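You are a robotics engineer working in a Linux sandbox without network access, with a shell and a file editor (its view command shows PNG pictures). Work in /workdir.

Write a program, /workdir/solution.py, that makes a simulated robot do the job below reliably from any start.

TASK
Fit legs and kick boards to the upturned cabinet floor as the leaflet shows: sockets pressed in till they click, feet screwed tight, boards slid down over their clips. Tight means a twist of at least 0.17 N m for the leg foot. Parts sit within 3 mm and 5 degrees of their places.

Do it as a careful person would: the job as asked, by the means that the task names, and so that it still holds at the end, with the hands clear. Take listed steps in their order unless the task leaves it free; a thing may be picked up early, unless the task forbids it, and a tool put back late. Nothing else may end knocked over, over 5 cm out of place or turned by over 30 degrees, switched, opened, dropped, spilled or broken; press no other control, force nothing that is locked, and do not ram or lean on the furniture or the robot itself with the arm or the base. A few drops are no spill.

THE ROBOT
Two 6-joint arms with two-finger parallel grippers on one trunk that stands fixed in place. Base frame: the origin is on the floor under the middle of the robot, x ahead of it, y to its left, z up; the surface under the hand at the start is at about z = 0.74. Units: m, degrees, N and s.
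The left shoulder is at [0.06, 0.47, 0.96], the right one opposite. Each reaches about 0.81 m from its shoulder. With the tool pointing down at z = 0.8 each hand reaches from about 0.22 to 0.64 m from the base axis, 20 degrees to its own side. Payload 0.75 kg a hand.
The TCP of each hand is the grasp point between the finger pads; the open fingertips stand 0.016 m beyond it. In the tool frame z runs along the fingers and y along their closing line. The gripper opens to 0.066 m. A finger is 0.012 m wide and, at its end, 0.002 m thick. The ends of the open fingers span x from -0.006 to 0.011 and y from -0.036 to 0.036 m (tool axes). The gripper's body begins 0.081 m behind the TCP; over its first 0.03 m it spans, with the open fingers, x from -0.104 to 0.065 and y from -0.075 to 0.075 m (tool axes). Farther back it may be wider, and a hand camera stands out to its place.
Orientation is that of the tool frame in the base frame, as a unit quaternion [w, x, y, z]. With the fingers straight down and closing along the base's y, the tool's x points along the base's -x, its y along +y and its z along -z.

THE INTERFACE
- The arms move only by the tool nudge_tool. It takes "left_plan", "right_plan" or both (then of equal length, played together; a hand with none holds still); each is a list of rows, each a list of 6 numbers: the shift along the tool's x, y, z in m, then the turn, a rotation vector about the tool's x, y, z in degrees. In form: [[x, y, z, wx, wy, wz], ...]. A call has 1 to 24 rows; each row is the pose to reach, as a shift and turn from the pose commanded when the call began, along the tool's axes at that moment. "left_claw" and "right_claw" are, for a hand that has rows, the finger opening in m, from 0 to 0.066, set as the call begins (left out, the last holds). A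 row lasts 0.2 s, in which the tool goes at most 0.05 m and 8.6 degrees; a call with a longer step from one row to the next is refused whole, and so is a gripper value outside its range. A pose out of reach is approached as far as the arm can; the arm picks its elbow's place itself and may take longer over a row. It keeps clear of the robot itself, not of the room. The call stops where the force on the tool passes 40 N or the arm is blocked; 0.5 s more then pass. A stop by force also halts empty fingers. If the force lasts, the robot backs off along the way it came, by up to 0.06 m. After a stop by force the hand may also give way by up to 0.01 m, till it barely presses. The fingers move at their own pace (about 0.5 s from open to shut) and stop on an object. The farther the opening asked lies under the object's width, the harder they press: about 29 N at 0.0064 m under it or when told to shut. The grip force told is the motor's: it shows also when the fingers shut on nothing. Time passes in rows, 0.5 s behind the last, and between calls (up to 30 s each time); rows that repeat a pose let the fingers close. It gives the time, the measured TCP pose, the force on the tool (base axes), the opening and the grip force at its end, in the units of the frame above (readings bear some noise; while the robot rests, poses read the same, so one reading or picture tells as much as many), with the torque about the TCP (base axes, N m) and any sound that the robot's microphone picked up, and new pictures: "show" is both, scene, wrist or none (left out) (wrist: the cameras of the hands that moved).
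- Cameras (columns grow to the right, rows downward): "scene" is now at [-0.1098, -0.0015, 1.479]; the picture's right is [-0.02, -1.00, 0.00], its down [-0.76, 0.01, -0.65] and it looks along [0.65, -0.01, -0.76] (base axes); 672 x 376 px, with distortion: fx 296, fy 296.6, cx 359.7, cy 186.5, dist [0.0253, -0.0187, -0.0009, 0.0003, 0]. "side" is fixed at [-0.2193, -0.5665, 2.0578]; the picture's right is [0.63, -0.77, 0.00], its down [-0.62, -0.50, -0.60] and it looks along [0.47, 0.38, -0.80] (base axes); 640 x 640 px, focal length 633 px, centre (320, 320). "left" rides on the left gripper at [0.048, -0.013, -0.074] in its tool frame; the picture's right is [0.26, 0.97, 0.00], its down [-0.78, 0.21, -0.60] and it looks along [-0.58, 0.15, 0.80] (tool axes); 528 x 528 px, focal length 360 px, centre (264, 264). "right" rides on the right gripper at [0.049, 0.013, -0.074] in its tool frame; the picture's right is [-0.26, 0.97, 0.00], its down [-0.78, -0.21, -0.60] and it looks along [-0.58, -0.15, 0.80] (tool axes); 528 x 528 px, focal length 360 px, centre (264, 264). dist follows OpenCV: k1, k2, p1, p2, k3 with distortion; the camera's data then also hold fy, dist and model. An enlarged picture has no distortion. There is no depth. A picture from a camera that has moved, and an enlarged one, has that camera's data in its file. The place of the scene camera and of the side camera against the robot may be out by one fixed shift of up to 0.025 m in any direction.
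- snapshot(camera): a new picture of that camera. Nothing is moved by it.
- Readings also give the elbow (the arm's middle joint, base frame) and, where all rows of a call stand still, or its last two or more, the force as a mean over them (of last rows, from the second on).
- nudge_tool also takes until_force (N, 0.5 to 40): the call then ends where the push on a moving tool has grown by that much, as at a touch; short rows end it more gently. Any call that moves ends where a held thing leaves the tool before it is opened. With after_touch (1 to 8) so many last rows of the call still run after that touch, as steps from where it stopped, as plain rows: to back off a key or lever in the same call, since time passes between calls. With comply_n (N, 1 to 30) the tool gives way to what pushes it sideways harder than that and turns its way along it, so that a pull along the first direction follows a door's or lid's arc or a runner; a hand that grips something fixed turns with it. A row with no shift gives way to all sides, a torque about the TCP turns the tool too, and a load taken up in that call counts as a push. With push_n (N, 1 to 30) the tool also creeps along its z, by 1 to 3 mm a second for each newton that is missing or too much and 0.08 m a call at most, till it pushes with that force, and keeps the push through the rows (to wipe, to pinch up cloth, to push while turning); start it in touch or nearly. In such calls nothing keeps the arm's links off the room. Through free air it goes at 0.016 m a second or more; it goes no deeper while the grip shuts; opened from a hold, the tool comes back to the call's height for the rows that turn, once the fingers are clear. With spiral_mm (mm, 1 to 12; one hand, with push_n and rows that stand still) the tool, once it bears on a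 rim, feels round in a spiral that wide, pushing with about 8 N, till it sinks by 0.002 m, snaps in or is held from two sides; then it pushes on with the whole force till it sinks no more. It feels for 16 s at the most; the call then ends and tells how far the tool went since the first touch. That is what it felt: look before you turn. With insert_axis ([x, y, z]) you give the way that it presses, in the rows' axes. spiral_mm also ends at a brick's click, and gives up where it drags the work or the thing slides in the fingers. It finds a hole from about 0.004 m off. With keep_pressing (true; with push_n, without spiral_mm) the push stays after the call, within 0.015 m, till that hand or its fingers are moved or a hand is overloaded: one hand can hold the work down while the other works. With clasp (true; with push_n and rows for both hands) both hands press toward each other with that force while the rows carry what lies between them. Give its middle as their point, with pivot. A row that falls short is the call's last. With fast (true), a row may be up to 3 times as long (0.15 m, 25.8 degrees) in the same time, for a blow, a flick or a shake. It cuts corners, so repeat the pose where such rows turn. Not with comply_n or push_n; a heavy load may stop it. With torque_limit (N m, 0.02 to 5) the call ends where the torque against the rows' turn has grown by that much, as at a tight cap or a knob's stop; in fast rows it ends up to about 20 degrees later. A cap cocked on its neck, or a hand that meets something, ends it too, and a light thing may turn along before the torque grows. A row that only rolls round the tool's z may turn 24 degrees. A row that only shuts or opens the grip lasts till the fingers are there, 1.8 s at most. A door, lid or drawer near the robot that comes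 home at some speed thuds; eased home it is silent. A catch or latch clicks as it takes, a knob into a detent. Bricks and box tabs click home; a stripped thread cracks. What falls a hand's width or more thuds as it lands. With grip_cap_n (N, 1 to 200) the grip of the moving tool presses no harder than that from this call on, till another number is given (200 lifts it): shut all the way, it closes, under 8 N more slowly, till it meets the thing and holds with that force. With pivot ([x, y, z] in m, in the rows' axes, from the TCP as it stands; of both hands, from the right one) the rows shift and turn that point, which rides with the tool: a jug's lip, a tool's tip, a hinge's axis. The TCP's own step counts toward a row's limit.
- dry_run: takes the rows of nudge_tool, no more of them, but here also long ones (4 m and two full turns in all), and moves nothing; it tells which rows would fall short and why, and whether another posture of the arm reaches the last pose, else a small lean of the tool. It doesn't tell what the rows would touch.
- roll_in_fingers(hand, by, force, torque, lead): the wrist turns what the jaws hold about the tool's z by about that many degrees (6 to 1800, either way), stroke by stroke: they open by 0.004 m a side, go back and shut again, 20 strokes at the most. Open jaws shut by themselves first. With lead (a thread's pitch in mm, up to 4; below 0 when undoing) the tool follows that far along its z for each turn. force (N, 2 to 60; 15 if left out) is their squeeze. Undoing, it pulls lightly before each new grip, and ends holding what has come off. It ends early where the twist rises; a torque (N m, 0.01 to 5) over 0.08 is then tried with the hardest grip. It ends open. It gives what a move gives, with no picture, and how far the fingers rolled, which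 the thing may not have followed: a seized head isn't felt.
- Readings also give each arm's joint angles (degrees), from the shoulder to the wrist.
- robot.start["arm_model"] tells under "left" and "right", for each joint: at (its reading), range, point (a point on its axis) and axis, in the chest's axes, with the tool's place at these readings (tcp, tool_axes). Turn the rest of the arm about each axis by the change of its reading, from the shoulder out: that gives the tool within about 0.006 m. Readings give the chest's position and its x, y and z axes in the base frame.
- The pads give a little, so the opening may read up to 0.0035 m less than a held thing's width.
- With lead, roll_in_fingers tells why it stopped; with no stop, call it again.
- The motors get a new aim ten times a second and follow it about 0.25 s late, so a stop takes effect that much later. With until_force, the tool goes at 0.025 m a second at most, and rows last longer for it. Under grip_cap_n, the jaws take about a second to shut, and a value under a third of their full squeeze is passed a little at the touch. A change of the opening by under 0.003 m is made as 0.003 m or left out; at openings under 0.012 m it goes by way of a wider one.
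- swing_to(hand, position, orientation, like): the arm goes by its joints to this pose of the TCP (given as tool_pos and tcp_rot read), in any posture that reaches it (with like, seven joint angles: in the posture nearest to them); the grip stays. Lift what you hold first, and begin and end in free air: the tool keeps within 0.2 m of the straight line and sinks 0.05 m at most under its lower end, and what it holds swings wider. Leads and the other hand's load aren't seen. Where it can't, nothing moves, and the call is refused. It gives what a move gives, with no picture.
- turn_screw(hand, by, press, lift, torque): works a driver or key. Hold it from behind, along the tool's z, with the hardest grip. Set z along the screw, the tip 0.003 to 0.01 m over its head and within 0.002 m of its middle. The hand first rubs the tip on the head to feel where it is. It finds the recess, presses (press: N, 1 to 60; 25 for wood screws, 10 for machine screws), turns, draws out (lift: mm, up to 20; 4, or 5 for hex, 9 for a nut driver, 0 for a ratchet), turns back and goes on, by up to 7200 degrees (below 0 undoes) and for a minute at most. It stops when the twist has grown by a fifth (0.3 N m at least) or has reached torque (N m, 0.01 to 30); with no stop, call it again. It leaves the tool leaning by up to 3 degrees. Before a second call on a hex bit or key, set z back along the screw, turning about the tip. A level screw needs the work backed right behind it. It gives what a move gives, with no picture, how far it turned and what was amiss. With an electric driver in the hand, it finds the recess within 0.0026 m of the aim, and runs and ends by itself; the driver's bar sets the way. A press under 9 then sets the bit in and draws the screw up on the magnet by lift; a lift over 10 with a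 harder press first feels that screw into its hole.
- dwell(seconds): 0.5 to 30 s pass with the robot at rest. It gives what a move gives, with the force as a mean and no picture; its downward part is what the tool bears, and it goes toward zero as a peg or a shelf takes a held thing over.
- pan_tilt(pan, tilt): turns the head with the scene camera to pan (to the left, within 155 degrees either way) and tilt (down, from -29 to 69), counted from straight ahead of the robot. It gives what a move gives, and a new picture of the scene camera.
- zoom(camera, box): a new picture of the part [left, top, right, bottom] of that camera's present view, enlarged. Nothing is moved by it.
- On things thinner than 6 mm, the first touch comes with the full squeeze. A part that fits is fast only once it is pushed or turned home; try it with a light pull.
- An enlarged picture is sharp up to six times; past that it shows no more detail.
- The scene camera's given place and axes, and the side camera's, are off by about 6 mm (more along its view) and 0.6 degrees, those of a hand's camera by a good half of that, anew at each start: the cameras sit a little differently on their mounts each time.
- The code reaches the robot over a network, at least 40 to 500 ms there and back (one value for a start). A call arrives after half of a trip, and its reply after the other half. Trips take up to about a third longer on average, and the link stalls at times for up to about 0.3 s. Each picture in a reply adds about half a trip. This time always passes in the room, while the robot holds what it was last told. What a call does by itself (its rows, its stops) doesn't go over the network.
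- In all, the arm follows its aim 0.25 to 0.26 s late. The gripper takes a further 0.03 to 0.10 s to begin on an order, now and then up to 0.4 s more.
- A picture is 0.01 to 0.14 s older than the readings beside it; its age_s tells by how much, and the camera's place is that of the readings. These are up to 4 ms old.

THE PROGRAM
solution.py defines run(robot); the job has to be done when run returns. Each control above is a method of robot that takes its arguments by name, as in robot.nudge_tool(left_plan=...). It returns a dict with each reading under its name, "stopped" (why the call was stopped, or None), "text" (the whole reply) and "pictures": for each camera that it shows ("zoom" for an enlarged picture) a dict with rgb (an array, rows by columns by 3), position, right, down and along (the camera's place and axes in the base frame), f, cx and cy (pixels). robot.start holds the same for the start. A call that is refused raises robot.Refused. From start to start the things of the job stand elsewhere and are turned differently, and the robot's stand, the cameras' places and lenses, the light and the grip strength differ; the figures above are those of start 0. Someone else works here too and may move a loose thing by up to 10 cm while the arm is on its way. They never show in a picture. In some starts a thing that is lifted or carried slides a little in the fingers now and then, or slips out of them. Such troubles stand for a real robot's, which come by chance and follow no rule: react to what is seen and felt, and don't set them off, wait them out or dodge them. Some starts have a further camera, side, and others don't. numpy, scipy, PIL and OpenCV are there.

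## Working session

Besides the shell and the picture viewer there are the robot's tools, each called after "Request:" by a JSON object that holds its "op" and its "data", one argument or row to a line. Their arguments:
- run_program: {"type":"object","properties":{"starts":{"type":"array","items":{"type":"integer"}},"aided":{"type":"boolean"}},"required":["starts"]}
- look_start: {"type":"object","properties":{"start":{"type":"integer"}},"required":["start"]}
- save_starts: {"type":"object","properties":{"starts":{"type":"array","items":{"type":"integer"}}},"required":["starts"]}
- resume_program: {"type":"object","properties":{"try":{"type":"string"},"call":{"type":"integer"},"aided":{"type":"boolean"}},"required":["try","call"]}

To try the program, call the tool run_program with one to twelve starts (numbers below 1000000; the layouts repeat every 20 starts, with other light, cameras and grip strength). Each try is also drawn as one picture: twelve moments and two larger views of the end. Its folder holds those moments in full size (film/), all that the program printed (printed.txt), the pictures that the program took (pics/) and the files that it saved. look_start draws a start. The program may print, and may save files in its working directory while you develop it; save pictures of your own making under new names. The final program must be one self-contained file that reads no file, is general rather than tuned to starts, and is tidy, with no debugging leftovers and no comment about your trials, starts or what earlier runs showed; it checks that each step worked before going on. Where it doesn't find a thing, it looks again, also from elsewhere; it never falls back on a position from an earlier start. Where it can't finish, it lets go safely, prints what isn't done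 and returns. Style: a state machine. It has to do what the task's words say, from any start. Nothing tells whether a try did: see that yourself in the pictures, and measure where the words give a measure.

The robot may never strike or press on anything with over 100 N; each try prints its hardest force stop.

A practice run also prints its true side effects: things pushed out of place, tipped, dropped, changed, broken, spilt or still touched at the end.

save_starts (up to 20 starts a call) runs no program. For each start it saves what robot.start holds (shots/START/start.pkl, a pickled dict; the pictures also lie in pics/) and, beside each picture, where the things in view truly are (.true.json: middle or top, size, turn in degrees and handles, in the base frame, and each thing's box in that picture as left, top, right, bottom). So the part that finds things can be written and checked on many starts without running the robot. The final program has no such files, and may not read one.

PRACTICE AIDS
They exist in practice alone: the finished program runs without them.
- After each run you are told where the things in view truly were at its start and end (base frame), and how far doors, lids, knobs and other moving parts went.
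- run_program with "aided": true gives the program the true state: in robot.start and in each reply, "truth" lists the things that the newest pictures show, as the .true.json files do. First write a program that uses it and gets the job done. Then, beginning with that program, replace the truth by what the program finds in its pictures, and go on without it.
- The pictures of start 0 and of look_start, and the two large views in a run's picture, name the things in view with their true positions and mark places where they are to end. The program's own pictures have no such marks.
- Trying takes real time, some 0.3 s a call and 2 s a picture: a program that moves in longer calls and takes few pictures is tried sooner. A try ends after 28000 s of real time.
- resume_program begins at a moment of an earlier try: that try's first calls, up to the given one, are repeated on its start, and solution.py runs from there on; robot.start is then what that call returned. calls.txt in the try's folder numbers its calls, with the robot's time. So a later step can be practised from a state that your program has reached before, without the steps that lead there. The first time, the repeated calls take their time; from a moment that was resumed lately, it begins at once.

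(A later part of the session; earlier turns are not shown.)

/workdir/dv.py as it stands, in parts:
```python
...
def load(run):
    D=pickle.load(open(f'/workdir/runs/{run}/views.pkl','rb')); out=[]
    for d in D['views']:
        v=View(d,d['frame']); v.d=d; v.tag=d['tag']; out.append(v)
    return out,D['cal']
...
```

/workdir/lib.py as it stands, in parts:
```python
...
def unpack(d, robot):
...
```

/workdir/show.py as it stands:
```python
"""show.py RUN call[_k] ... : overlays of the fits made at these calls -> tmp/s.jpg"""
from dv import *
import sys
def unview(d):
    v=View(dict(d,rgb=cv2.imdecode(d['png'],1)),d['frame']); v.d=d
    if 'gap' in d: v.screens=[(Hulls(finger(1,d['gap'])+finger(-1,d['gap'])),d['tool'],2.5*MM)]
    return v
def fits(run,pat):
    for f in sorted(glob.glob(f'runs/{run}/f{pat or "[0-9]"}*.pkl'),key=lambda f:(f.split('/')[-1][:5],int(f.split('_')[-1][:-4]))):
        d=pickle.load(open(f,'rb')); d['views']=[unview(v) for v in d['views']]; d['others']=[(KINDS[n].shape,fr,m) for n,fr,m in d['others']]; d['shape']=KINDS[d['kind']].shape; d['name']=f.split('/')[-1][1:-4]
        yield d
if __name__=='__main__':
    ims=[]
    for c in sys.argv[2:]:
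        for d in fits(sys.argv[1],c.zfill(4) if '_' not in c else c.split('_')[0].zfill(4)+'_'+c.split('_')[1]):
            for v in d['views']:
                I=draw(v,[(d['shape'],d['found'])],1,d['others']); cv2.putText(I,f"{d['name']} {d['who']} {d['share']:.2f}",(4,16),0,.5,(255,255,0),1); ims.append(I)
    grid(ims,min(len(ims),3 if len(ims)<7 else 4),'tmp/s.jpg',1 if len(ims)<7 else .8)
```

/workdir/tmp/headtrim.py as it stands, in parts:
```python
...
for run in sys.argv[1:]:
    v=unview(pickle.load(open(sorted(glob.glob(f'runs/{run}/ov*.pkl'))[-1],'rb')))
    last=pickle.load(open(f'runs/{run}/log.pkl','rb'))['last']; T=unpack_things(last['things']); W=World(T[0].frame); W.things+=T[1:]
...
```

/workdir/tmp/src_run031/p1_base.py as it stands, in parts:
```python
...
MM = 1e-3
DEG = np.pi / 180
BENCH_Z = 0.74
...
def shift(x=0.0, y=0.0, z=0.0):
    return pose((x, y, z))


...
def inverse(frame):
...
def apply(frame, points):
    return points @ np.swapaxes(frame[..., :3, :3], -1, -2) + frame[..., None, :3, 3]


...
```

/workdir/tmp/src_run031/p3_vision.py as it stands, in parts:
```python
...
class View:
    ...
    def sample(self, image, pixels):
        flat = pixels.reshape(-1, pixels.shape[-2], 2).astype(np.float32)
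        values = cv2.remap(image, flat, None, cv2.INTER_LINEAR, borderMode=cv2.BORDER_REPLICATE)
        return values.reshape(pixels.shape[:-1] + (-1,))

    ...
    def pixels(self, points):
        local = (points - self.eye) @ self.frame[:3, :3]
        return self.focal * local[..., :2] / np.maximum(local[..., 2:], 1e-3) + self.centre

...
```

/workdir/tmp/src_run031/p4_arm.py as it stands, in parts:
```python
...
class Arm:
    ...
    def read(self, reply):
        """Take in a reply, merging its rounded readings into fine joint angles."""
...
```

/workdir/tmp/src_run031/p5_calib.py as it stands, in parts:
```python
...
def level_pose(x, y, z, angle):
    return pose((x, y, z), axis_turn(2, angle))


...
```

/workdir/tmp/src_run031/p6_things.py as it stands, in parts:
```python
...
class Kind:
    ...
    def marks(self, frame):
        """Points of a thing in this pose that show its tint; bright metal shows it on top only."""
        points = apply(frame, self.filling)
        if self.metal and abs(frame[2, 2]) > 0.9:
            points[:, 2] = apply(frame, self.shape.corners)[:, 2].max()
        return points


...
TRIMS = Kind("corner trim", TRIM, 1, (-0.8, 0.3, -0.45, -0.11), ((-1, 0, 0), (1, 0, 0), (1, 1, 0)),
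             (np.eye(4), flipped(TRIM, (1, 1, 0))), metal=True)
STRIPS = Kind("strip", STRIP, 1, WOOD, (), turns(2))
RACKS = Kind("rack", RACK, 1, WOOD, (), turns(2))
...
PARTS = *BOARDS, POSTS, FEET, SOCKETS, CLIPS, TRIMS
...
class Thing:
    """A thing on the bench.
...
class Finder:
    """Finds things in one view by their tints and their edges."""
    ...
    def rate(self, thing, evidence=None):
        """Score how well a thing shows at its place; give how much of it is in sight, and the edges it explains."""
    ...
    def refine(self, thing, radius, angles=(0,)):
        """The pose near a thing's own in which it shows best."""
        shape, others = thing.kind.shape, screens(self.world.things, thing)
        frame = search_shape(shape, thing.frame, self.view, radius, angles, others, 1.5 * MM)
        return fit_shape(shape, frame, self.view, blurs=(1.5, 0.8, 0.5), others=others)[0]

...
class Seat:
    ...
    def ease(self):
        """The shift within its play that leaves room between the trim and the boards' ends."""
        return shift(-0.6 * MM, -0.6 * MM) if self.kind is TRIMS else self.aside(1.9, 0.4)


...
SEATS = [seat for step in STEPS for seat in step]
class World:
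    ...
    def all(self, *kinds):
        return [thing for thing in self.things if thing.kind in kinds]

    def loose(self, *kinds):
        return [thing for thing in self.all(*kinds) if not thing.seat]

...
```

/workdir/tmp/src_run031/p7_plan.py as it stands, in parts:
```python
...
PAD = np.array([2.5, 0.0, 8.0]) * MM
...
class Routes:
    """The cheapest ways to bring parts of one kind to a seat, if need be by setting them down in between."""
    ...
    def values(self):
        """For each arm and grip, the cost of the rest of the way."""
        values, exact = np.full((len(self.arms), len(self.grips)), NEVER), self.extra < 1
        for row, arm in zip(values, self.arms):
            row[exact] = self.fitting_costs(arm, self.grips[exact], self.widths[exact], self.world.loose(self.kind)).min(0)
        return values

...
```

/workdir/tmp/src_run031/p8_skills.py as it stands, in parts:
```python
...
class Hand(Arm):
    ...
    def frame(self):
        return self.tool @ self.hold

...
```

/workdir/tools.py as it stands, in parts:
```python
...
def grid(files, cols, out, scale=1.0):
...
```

View /workdir/tmp/s.jpg

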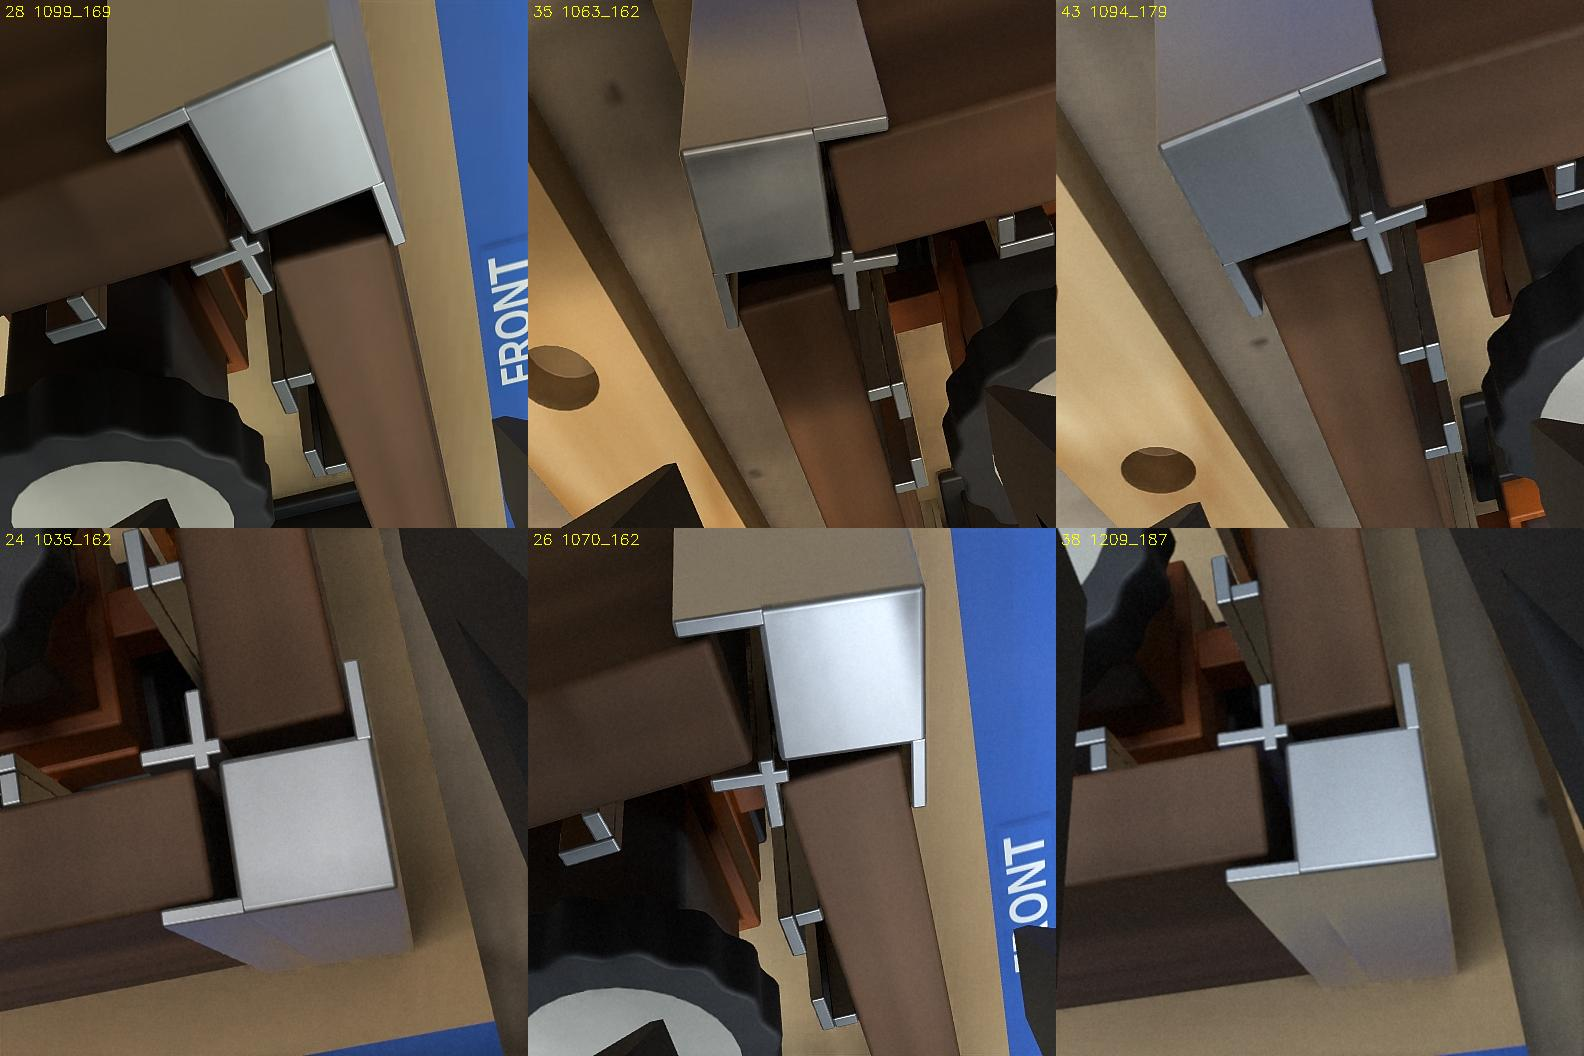

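```bash
cd /workdir && cat > tmp/t.py <<'E'
import sys; sys.path.insert(0,'/workdir')
from show import *
for s in (28,35,43,24,26,38):
    run=f'031_start{s}'; D=pickle.load(open(f'runs/{run}/log.pkl','rb')); job=unpack(D['last'],None); log={l['n']:l for l in D['log']}
    F=[d for d in fits(run,'') if d['kind']=='corner trim']
    g=[d for d in F if d['who']=='gauge'][0]; n0=int(g['name'][:4])
    m=[d for d in F if d['who']=='measure_load' and int(d['name'][:4])<n0][-1]
    T=inverse(m['found'])@m['views'][0].d['tool']
    print(s,'fit grip pad',(apply(T,PAD[None])[0]*1e3).round(1),'z',T[:3,2].round(2),'x',T[:3,0].round(2),'y',T[:3,1].round(2),'F',log[n0-3]['reply']['right_ft_force'])
    for d in F:
        n=int(d['name'][:4])
        if d['who']=='sight' and n>n0:
            k=next(k for k in range(n,n+12) if log[k]['args'].get('right_claw',log[k]['args'].get('left_claw'))==0)
            h=job.hands['right_plan' in log[k]['args']]; h.read(log[k-1]['reply']); op=h.opening; T=inverse(d['found'])@h.tool; f=h.force[2]; h.read(log[k]['reply'])
            print('   ',k,'pad',(apply(T,PAD[None])[0]*1e3).round(1),'z',T[:3,2].round(2),'x',T[:3,0].round(2),f'open {op*1e3:.0f} F {f:.0f} -> gap {h.opening*1e3:.1f}')
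E
python3 tmp/t.py; cat > tmp/t2.py <<'E'
import sys; sys.path.insert(0,'/workdir')
from show import *
for run,n in (('031_start45',912),('031_start40',1084)):
    job=unpack(pickle.load(open(f'runs/{run}/s{n:04d}.pkl','rb')),None); W=job.world
    print(run,[(t.kind.name,(t.middle*1e3).round(),t.frame[2,2].round(2),round(t.score,2)) for t in W.loose(*PARTS,STRIPS,RACKS)])
    r=Routes(W,job.hands,SEATS[-1]); print(r.values.min(1),[r.ease(t) for t in W.loose(TRIMS)])
E
python3 tmp/t2.py; grep -h "NEW\|GONE" runs/031_start45/o.txt runs/031_start40/o.txt | cut -c1-220
```

```text
28 fit grip pad [ 2.8  8.4 85.8] z [-0.    0.47 -0.88] x [ 0.01 -0.88 -0.47] y [-1.   -0.01 -0.  ] F [-0.9, -2.5, 7.6]
    1109 pad [16.4  0.  89.5] z [ 0.08  0.   -1.  ] x [-1.   -0.   -0.08] open 34 F 1 -> gap 25.3
    1122 pad [ 0.4 16.2 90.7] z [-0.    0.08 -1.  ] x [-0.   -1.   -0.08] open 35 F 1 -> gap 26.4
35 fit grip pad [ 8.8  3.3 85.2] z [ 0.29  0.01 -0.96] x [-0.96 -0.   -0.29] y [-0.01  1.    0.01] F [-0.3, -0.6, 3.7]
    1073 pad [-0.6 16.7 89.7] z [ 0.    0.08 -1.  ] x [ 0.   -1.   -0.08] open 35 F 3 -> gap 26.8
    1088 pad [20.2  3.8 98.2] z [ 0.11  0.02 -0.99] x [-0.99 -0.   -0.11] open 29 F 25 -> gap 0.0
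    1101 pad [ 0.4 16.8 90.3] z [-0. -0. -1.] x [ 0.  1. -0.] open 29 F 2 -> gap 20.2
43 fit grip pad [ 9.   2.9 86. ] z [ 0.46  0.01 -0.89] x [-0.89 -0.02 -0.46] y [-0.02  1.   -0.  ] F [0.7, -0.1, 2.0]
    1104 pad [16.1  0.4 91.3] z [ 0.09 -0.   -1.  ] x [-1.   -0.   -0.09] open 35 F 2 -> gap 25.9
    1117 pad [-0.4 17.5 89.8] z [-0.01  0.   -1.  ] x [-0.  1.  0.] open 29 F 1 -> gap 20.1
24 fit grip pad [ 9.   2.8 84.3] z [ 0.78  0.   -0.63] x [ 0.63 -0.    0.78] y [ 0. -1. -0.] F [0.0, 0.2, 0.8]
    1046 pad [16.3 -0.4 90.2] z [ 0.09  0.   -1.  ] x [-1.   -0.   -0.09] open 30 F 2 -> gap 20.0
26 fit grip pad [ 3.3 10.3 85.6] z [ 0.01  0.37 -0.93] x [ 0.   -0.93 -0.37] y [-1.    0.   -0.01] F [-0.3, 0.4, 4.3]
    1081 pad [17.7  0.4 90.5] z [ 0.09  0.   -1.  ] x [-1.   -0.   -0.09] open 30 F 2 -> gap 20.1
38 fit grip pad [ 6.2  2.4 84.5] z [ 0.89  0.04 -0.46] x [0.46 0.01 0.89] y [ 0.04 -1.   -0.01] F [-1.7, -1.5, 1.4]
    1222 pad [17.5  2.7 96.2] z [ 0.1   0.01 -1.  ] x [-1.  -0.  -0.1] open 30 F 13 -> gap 0.0
031_start45 [('strip', array([ 461., -125.,  751.]), np.float64(1.0), np.float64(0.6)), ('rack', array([ 440., -257.,  758.]), np.float64(1.0), np.float64(0.79)), ('corner trim', array([729., -49., 754.]), np.float64(0.0), np.float64(0.56))]
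[0.7  1.04] [1000.0]
031_start40 [('strip', array([ 452., -179.,  751.]), np.float64(1.0), np.float64(0.68)), ('rack', array([ 426., -319.,  758.]), np.float64(1.0), np.float64(0.76)), ('corner trim', array([ 731., -129.,  755.]), np.float64(0.0), np.float64(0.53))]
[1.82 0.65] [1000.0]
[65]   NEW [('corner', 729, -49, 0.46, 'LYING')] missing []
[920]   NEW [('corner', 752, 225, 0.47, 'LYING')] missing []
[65]   NEW [] missing []
[669]   NEW [('foot', 614, -280, 0.83, 'up'), ('foot', 557, -425, 0.79, 'up'), ('foot', 275, -109, 0.83, 'up')] missing []
```

```bash
cd /workdir; cat > tmp/t.py <<'E'
import sys; sys.path.insert(0,'/workdir')
from show import *
ims=[]
T0={28:(666,-357,-148),35:(660,-562,-43),38:(808,-339,-120),45:(544,-188,82),43:(722,-606,-146),40:(659,-416,-128),24:(778,-355,-63),26:(611,-269,-148)}
for s,(x,y,a) in T0.items():
    run=f'031_start{s}'; ov=sorted(glob.glob(f'runs/{run}/ov*.pkl'))[0]; v=unview(pickle.load(open(ov,'rb')))
    job=unpack(pickle.load(open(sorted(glob.glob(f'runs/{run}/s0*.pkl'))[0],'rb')),None); W=job.world
    found=W.all(TRIMS); W.things=[t for t in W.things if t not in found]; F=Finder(v,W)
    best=None
    for q in range(4):
        t=Thing(TRIMS,level_pose(x*MM,y*MM,BENCH_Z,(a+90*q)*DEG)@shift(-3.3*MM,-3.3*MM)); t.frame=F.refine(t,6*MM,(-4,0,4)); r=F.rate(t)
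        if best is None or t.score>best[0].score: best=t,r
    t,r=best; m=TRIMS.marks(t.frame); side=apply(t.frame,TRIMS.filling)
    print(s,'true score',round(t.score,2),np.round(r,2),'top b,w',np.median(F.sample(F.brightness,m)).round(2),np.median(F.sample(F.warmth,m)).round(2),'side',np.median(F.sample(F.brightness,side)).round(2),np.median(F.sample(F.warmth,side)).round(2),'found',[(f.middle*1e3).round() for f in found],[round(f.score,2) for f in found])
    for p in [t.middle]+[f.middle for f in found if np.linalg.norm(f.middle-t.middle)>.02]:
        c=v.pixels(p[None])[0].astype(int); I=cv2.resize(np.pad(v.rgb,((60,60),(60,60),(0,0)))[c[1]:c[1]+120,c[0]:c[0]+120],None,fx=2,fy=2,interpolation=cv2.INTER_CUBIC); cv2.putText(I,str(s),(4,16),0,.5,(255,255,0),1); ims.append(I)
grid(ims,5,'tmp/s.jpg',1)
E
python3 tmp/t.py
```

```text
28 true score 0.6 [  0.84 107.32] top b,w -0.26 -0.27 side -0.36 -0.0 found [array([ 673., -350.,  785.])] [np.float64(0.6)]
35 true score 0.63 [  0.94 107.63] top b,w -0.34 -0.29 side -0.54 -0.06 found [array([ 652., -560.,  785.])] [np.float64(0.56)]
38 true score 0.21 [  1.   -38.65] top b,w -0.26 -0.25 side -0.29 -0.04 found [array([ 798., -347.,  785.])] [np.float64(0.63)]
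45 true score 0.47 [ 1.   65.04] top b,w -0.19 -0.28 side -0.45 0.0 found [array([729., -49., 754.])] [np.float64(0.46)]
43 true score 0.0 [   0.93 -166.75] top b,w -0.0 -0.0 side -0.04 -0.01 found [array([ 709., -615.,  785.])] [np.float64(0.63)]
40 true score 0.47 [ 1.   62.19] top b,w -0.27 -0.27 side -0.29 -0.04 found [array([ 731., -129.,  755.])] [np.float64(0.54)]
24 true score 0.46 [  0.96 141.45] top b,w -0.25 -0.29 side -0.32 -0.05 found [array([ 776., -352.,  785.])] [np.float64(0.46)]
26 true score 0.65 [  1.   150.84] top b,w -0.25 -0.29 side -0.32 -0.01 found [array([ 611., -269.,  785.])] [np.float64(0.65)]
```

View /workdir/tmp/s.jpg

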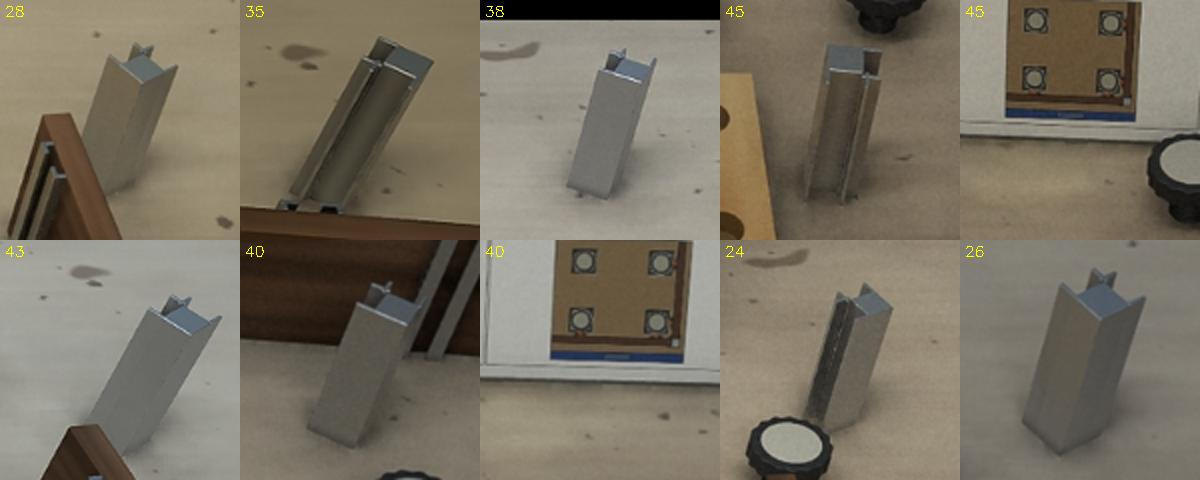

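```bash
cd /workdir && ls && wc -l src/*
```

```text
bore.py
build.py
cal0.py
cal1.py
cal2.py
cal3.py
cal4.py
cal5.py
carve.py
col.py
det.py
dev_rec.py
dims.py
dv.py
ev.sh
exp1.py
exp10.py
exp11.py
exp12.py
exp13.py
exp14.py
exp15.py
exp16.py
exp17.py
exp2.py
exp3.py
exp4.py
exp5.py
exp6.py
exp7.py
exp8.py
exp9.py
explib.py
fixdims.py
ih.py
ih2.py
lg.py
lib.py
par.sh
pics
plan.py
reach.py
rg.sh
runs
shots
show.py
solution.py
src
srv0.py
srv1.py
srv2.py
start0
stiff.py
t1.py
tmp
tol.py
tools.py
tq.py
xlib.py
zb.py
zd.py
   108 src/p1_base.py
   171 src/p2_shapes.py
   255 src/p3_vision.py
   196 src/p4_arm.py
   126 src/p5_calib.py
   483 src/p6_things.py
   346 src/p7_plan.py
   589 src/p8_skills.py
   225 src/p9_job.py
  2499 total
```

```bash
cd /workdir && cat src/p1_base.py src/p2_shapes.py
```

```text
"""Fit legs, kick boards and corner trim to an upturned cabinet floor.

The floor's hole pattern calibrates the head camera and both arms. Every part is
then found, measured again from the hand, gripped, measured in the fingers, set
in its place and checked. Poses are 4x4 matrices in the base frame; lengths are
in metres and angles in radians unless a name or a helper says otherwise.
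"""
import collections
import contextlib
import copy
import functools
import itertools
from dataclasses import dataclass

import cv2
import numpy as np
from scipy.optimize import least_squares
from scipy.spatial import ConvexHull
from scipy.spatial.transform import Rotation

MM = 1e-3
DEG = np.pi / 180
BENCH_Z = 0.74
UP = np.array([0.0, 0.0, 1.0])


# ---------------------------------------------------------------- poses

def pose(position=(0, 0, 0), rotation=None):
    out = np.eye(4)
    out[:3, 3] = position
    if rotation is not None:
        out[:3, :3] = rotation
    return out


def shift(x=0.0, y=0.0, z=0.0):
    return pose((x, y, z))


def axis_turn(axis, angle):
    """Rotation matrices about a coordinate axis, for one angle or an array."""
    angle = np.asarray(angle, float)
    i, j = (axis + 1) % 3, (axis + 2) % 3
    out = np.zeros(angle.shape + (3, 3))
    out[..., axis, axis] = 1
    out[..., i, i] = out[..., j, j] = np.cos(angle)
    out[..., j, i] = np.sin(angle)
    out[..., i, j] = -out[..., j, i]
    return out


def turn(axis, degrees):
    return pose(rotation=axis_turn("xyz".index(axis), degrees * DEG))


def inverse(frame):
    out = np.zeros_like(frame)
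    back = np.swapaxes(frame[..., :3, :3], -1, -2)
    out[..., :3, :3] = back
    out[..., :3, 3] = -(back @ frame[..., :3, 3:])[..., 0]
    out[..., 3, 3] = 1
    return out


def apply(frame, points):
    return points @ np.swapaxes(frame[..., :3, :3], -1, -2) + frame[..., None, :3, 3]


def step_pose(step):
    """The pose for a shift and a rotation vector."""
    return pose(step[:3], cv2.Rodrigues(np.asarray(step[3:], float))[0])


def pose_step(frame):
    """The shift and the rotation vector of a pose."""
    return np.concatenate([frame[..., :3, 3], Rotation.from_matrix(frame[..., :3, :3]).as_rotvec()], -1)


def gap(a, b):
    """Distance and angle between two poses."""
    step = pose_step(inverse(a) @ b)
    return np.linalg.norm(step[:3]), np.linalg.norm(step[3:])


def raised(frames, height):
    out = np.array(frames)
    out[..., 2, 3] += height
    return out


def heading(frame):
    return np.arctan2(frame[1, 0], frame[0, 0])


def unit(vectors):
    return vectors / np.maximum(np.linalg.norm(vectors, axis=-1, keepdims=True), 1e-12)


def quaternion_pose(position, wxyz):
    return pose(position, Rotation.from_quat(np.roll(wxyz, -1)).as_matrix())


TOOL_DOWN = turn("y", 180)


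class Trouble(Exception):
    """A step did not work out."""
# ---------------------------------------------------------------- shapes

class Hulls:
    """Convex solids, each kept as its bounding planes."""

    def __init__(self, clouds):
        self.clouds = [np.asarray(cloud, float) for cloud in clouds]
        planes = [np.unique(ConvexHull(cloud).equations.round(8), axis=0) for cloud in self.clouds]
        self.firsts = np.cumsum([0] + [len(one) for one in planes[:-1]])
        planes = np.concatenate(planes)
        self.normals, self.levels = planes[:, :3].T, planes[:, 3]
        self.corners = np.concatenate(self.clouds)
        self.low, self.high = self.corners.min(0), self.corners.max(0)
        self.middle = (self.low + self.high) / 2
        self.radius = np.linalg.norm(self.corners - self.middle, axis=1).max()

    def distance(self, points):
        """A lower bound of each point's distance; negative inside."""
        if len(points) > 20000:
            return np.concatenate([self.distance(some) for some in np.array_split(points, 8)])
        return np.maximum.reduceat(points @ self.normals + self.levels, self.firsts, -1).min(-1)

    def hides(self, points, eye, margin=0.0):
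        """Whether a solid, grown by the margin, lies between each point and the eye."""
        heights = points @ self.normals + self.levels - margin
        rates = (eye - points) @ self.normals
        rates[abs(rates) < 1e-12] = 1e-12
        shares = -heights / rates
        enter = np.maximum.reduceat(np.where(rates < 0, shares, 0), self.firsts, -1)
        leave = np.minimum.reduceat(np.where(rates > 0, shares, 1), self.firsts, -1)
        return (np.maximum(enter, 0) < np.minimum(leave, 1)).any(-1)


@dataclass
class Prism:
    """An upright prism over a counter-clockwise outline."""
    outline: np.ndarray
    bottom: float
    top: float
    round: bool = False

    def corners(self):
        return np.array([[x, y, z] for x, y in self.outline for z in (self.bottom, self.top)])

    def edges(self, spacing):
        """Rows of a point on an edge, the two faces' normals, and whether the edge is smooth."""
        following = np.roll(self.outline, -1, 0)
        normals = unit(np.c_[(following - self.outline)[:, ::-1] * [1, -1], np.zeros(len(following))])
        rows = []
        for k, (one, other) in enumerate(zip(self.outline, following)):
            rows += [np.r_[point, normals[k], sign * UP, 0]
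                     for sign, z in ((-1, self.bottom), (1, self.top))
                     for point in along(np.r_[one, z], np.r_[other, z], spacing)]
            rows += [np.r_[point, normals[k - 1], normals[k], self.round]
                     for point in along(np.r_[one, self.bottom], np.r_[one, self.top], spacing)]
        return np.array(rows)


def along(one, other, spacing):
    count = max(1, round(np.linalg.norm(other - one) / spacing))
    return one + (other - one) * (np.arange(count)[:, None] + 0.5) / count


def box(x, y, z):
    """A box from its spans in millimetres; a single number spans both ways."""
    (x0, x1), (y0, y1), (z0, z1) = (np.sort(span if np.ndim(span) else (-span, span)) * MM for span in (x, y, z))
    return Prism(np.array([[x0, y0], [x1, y0], [x1, y1], [x0, y1]]), z0, z1)


def rod(radius, z, x=0.0, y=0.0, sides=16):
    angles = np.arange(sides) * 2 * np.pi / sides
    radius = radius * 2 / (1 + np.cos(np.pi / sides))
    return Prism((np.c_[np.cos(angles), np.sin(angles)] * radius + [x, y]) * MM, z[0] * MM, z[1] * MM, True)


def tube(inner, outer, z):
    return [box(*spans, z) for sign in (-1, 1)
            for spans in (((sign * inner, sign * outer), outer), (outer, (sign * inner, sign * outer)))]


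class Shape(Hulls):
    """A rigid thing made of prisms, with the edges by which it is seen; a ring below its top is a bore's bottom."""

    def __init__(self, prisms, fillet=0.0, rings=(), spacing=2.0):
        super().__init__([prism.corners() for prism in prisms])
        self.spacing = spacing
        rows = np.concatenate([prism.edges(spacing * MM) for prism in prisms])
        point, one, other = rows[:, :3], rows[:, 3:6], rows[:, 6:9]
        beside, across, beyond = (self.distance(point + 0.05 * MM * unit(way)) < 0
                                  for way in (one - other, other - one, one + other))
        smooth = rows[:, 9] > 0
        convex = ~beyond & (smooth | ~beside & ~across)
        concave = beyond & (beside != across) & ~smooth
        rows[concave & beside, 3:6] *= -1
        rows[concave & across, 6:9] *= -1
        rows = np.c_[rows, convex, convex * ~smooth * fillet * MM, np.zeros(len(rows))][convex | concave]
        for radius, x, y, z in rings:
            angles = np.linspace(0, 2 * np.pi, max(16, round(2 * np.pi * radius / spacing)), endpoint=False)
            spokes = np.c_[np.cos(angles), np.sin(angles), np.zeros(len(angles))]
            rows = np.r_[rows, [np.r_[(radius * spoke + [x, y, z]) * MM, UP, unit(UP + 0.01 * spoke), 0, 0, 0, self.high[2] - z * MM]
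                                for spoke in spokes]]
        _, kept = np.unique(rows[:, :3].round(5), axis=0, return_index=True)
        rows = rows[np.sort(kept)]
        self.points, self.faces = rows[:, :3], rows[:, 3:9].reshape(-1, 2, 3)
        self.smooth, self.convex, self.fillets = rows[:, 9] > 0, rows[:, 10] > 0, rows[:, 11:12]
        self.depths = rows[:, 12]
        self.tangents = unit(np.cross(self.faces[:, 0], self.faces[:, 1]))

    def outline(self, eye):
        """The edge points seen from an eye, with their outward directions and how much each counts."""
        sight = unit(eye - self.points)
        facing = (self.faces @ sight[..., None])[..., 0]
        contour = (facing.prod(1) < 0) & self.convex
        outward = self.faces.sum(1)
        sideways = np.cross(self.tangents, sight)
        trust = np.minimum(1.5 * np.linalg.norm(sideways, axis=1), 1) * np.where(contour, 1.0, 0.5)
        sideways = unit(sideways) * np.sign((sideways * outward).sum(1, keepdims=True))
        seen = contour | ((facing.min(1) > 0.12) & ~self.smooth)
        mouths = self.points + sight * self.depths[:, None] / np.maximum(sight[:, 2:], 1e-3)
        seen &= (self.depths < MM) | ((mouths[:, :2] ** 2).sum(1) < 0.9 * (self.points[:, :2] ** 2).sum(1))
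        seen[seen] = ~self.hides(mouths[seen] + 0.1 * MM * outward[seen], eye)
        points = self.points + self.fillets * (np.where(contour[:, None], sideways, unit(outward)) - outward)
        return np.flatnonzero(seen), points[seen], sideways[seen], trust[seen]


def finger(side, opening):
    """The corners of a finger's blade and of its root, in the tool's frame."""
    sections = np.array([[16, 1, 4, 0, 2.5], [-3, -6, 11, 1, 7], [-30, -18, 19, 3, 19], [-54, -27, 27, 5, 26],
                         [-62, -27, 27, 5, 28], [-82, -24, 24, 4, 33]]) * MM
    corners = np.array([[[x, side * (opening / 2 + y), z] for x in spans[:2] for y in spans[2:]]
                        for z, *spans in sections])
    return [corners[:4].reshape(-1, 3), corners[3:].reshape(-1, 3)]


@functools.cache
def fingers(opening):
    return Hulls(finger(1, opening) + finger(-1, opening))


def hand_body(side):
    return [part.corners() for part in (box(28, 76, (-106, -79)), box((26, 64), (2 * side, -25 * side), (-99, -75)),
                                        box((-118, -40), 27, (-142, -101)), box((-42, 30), 30, (-215, -90)))]


FLOOR_Z = BENCH_Z + 18 * MM
CORNERS = np.array([[-1, 1, 0], [-1, -1, 0], [1, -1, 0], [1, 1, 0]])
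LEGS = CORNERS * [65 * MM, 85 * MM, 0]
HOLES = (LEGS[:, None] + CORNERS * 16 * MM).reshape(-1, 3)


def board(length, rails):
    strips = [box((x + side * inner, x + side * 13.4), y, (0, 90))
              for x in rails for side in (-1, 1) for inner, y in ((10.8, (0, 4.2)), (4.9, (4.2, 6.7)))]
    return Shape([box(length / 2, (-16, 0), (0, 90))] + strips, 0.4, spacing=2.5)


SOCKET = Shape([box(26.7, 26.7, (11, 16))] + tube(15.15, 20.3, (16, 39.9))
               + [rod(3.5, (0, 11), 16 * x, 16 * y, 8) for x, y, _ in CORNERS], 0.8)
POST = Shape([box(14.7, 14.7, (0, 79.9))], 0.75, [(11.4, 0, 0, 79.9), (11.4, 0, 0, 50.1)])
CLIP = Shape(tube(15.4, 18.7, (0, 13.9)) + [box((18.7, 32.1), 4, (3, 11)), box((32.1, 34.6), 9.9, (0, 13.9))], 0.7, spacing=1.5)
FOOT = Shape([rod(10, (0, 26)), rod(23.9, (26, 38))], 0.5, [(18.0, 0, 0, 38)])
LONG_BOARD = board(270, (-70, 100))
SHORT_BOARD = board(215, (-72.5, 57.5))
TRIM = Shape([box((-10.6, 7.2), (-10.6, 7.2), (0, 90))]
             + [box(*spans[::way], (0, 90)) for way in (1, -1)
                for spans in (((-10.6, -8.8), (7.2, 17.2)), ((8.8, 10.6), (7.2, 17.2)))], 0.2)

PANEL = Shape([box((-155, 115), 150, (-18, 0))], 0.5, [(4.1, x / MM, y / MM, 0) for x, y, _ in HOLES], 4.0)
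STRIP = Shape([box(150, 26.5, (0, 22))], 0.5, [(11.5, 78 * k, 0, 22) for k in (-1.5, -0.5, 0.5, 1.5)], 4.0)
RACK = Shape([box(40, 65, (0, 8))] + [box(40, y, (8, 35)) for y in ((-65, -46.5), 29.5, (46.5, 65))], 0.5, spacing=4.0)
CARD = Shape([box((0, 2), 210, (0, 290))], spacing=6.0)
```

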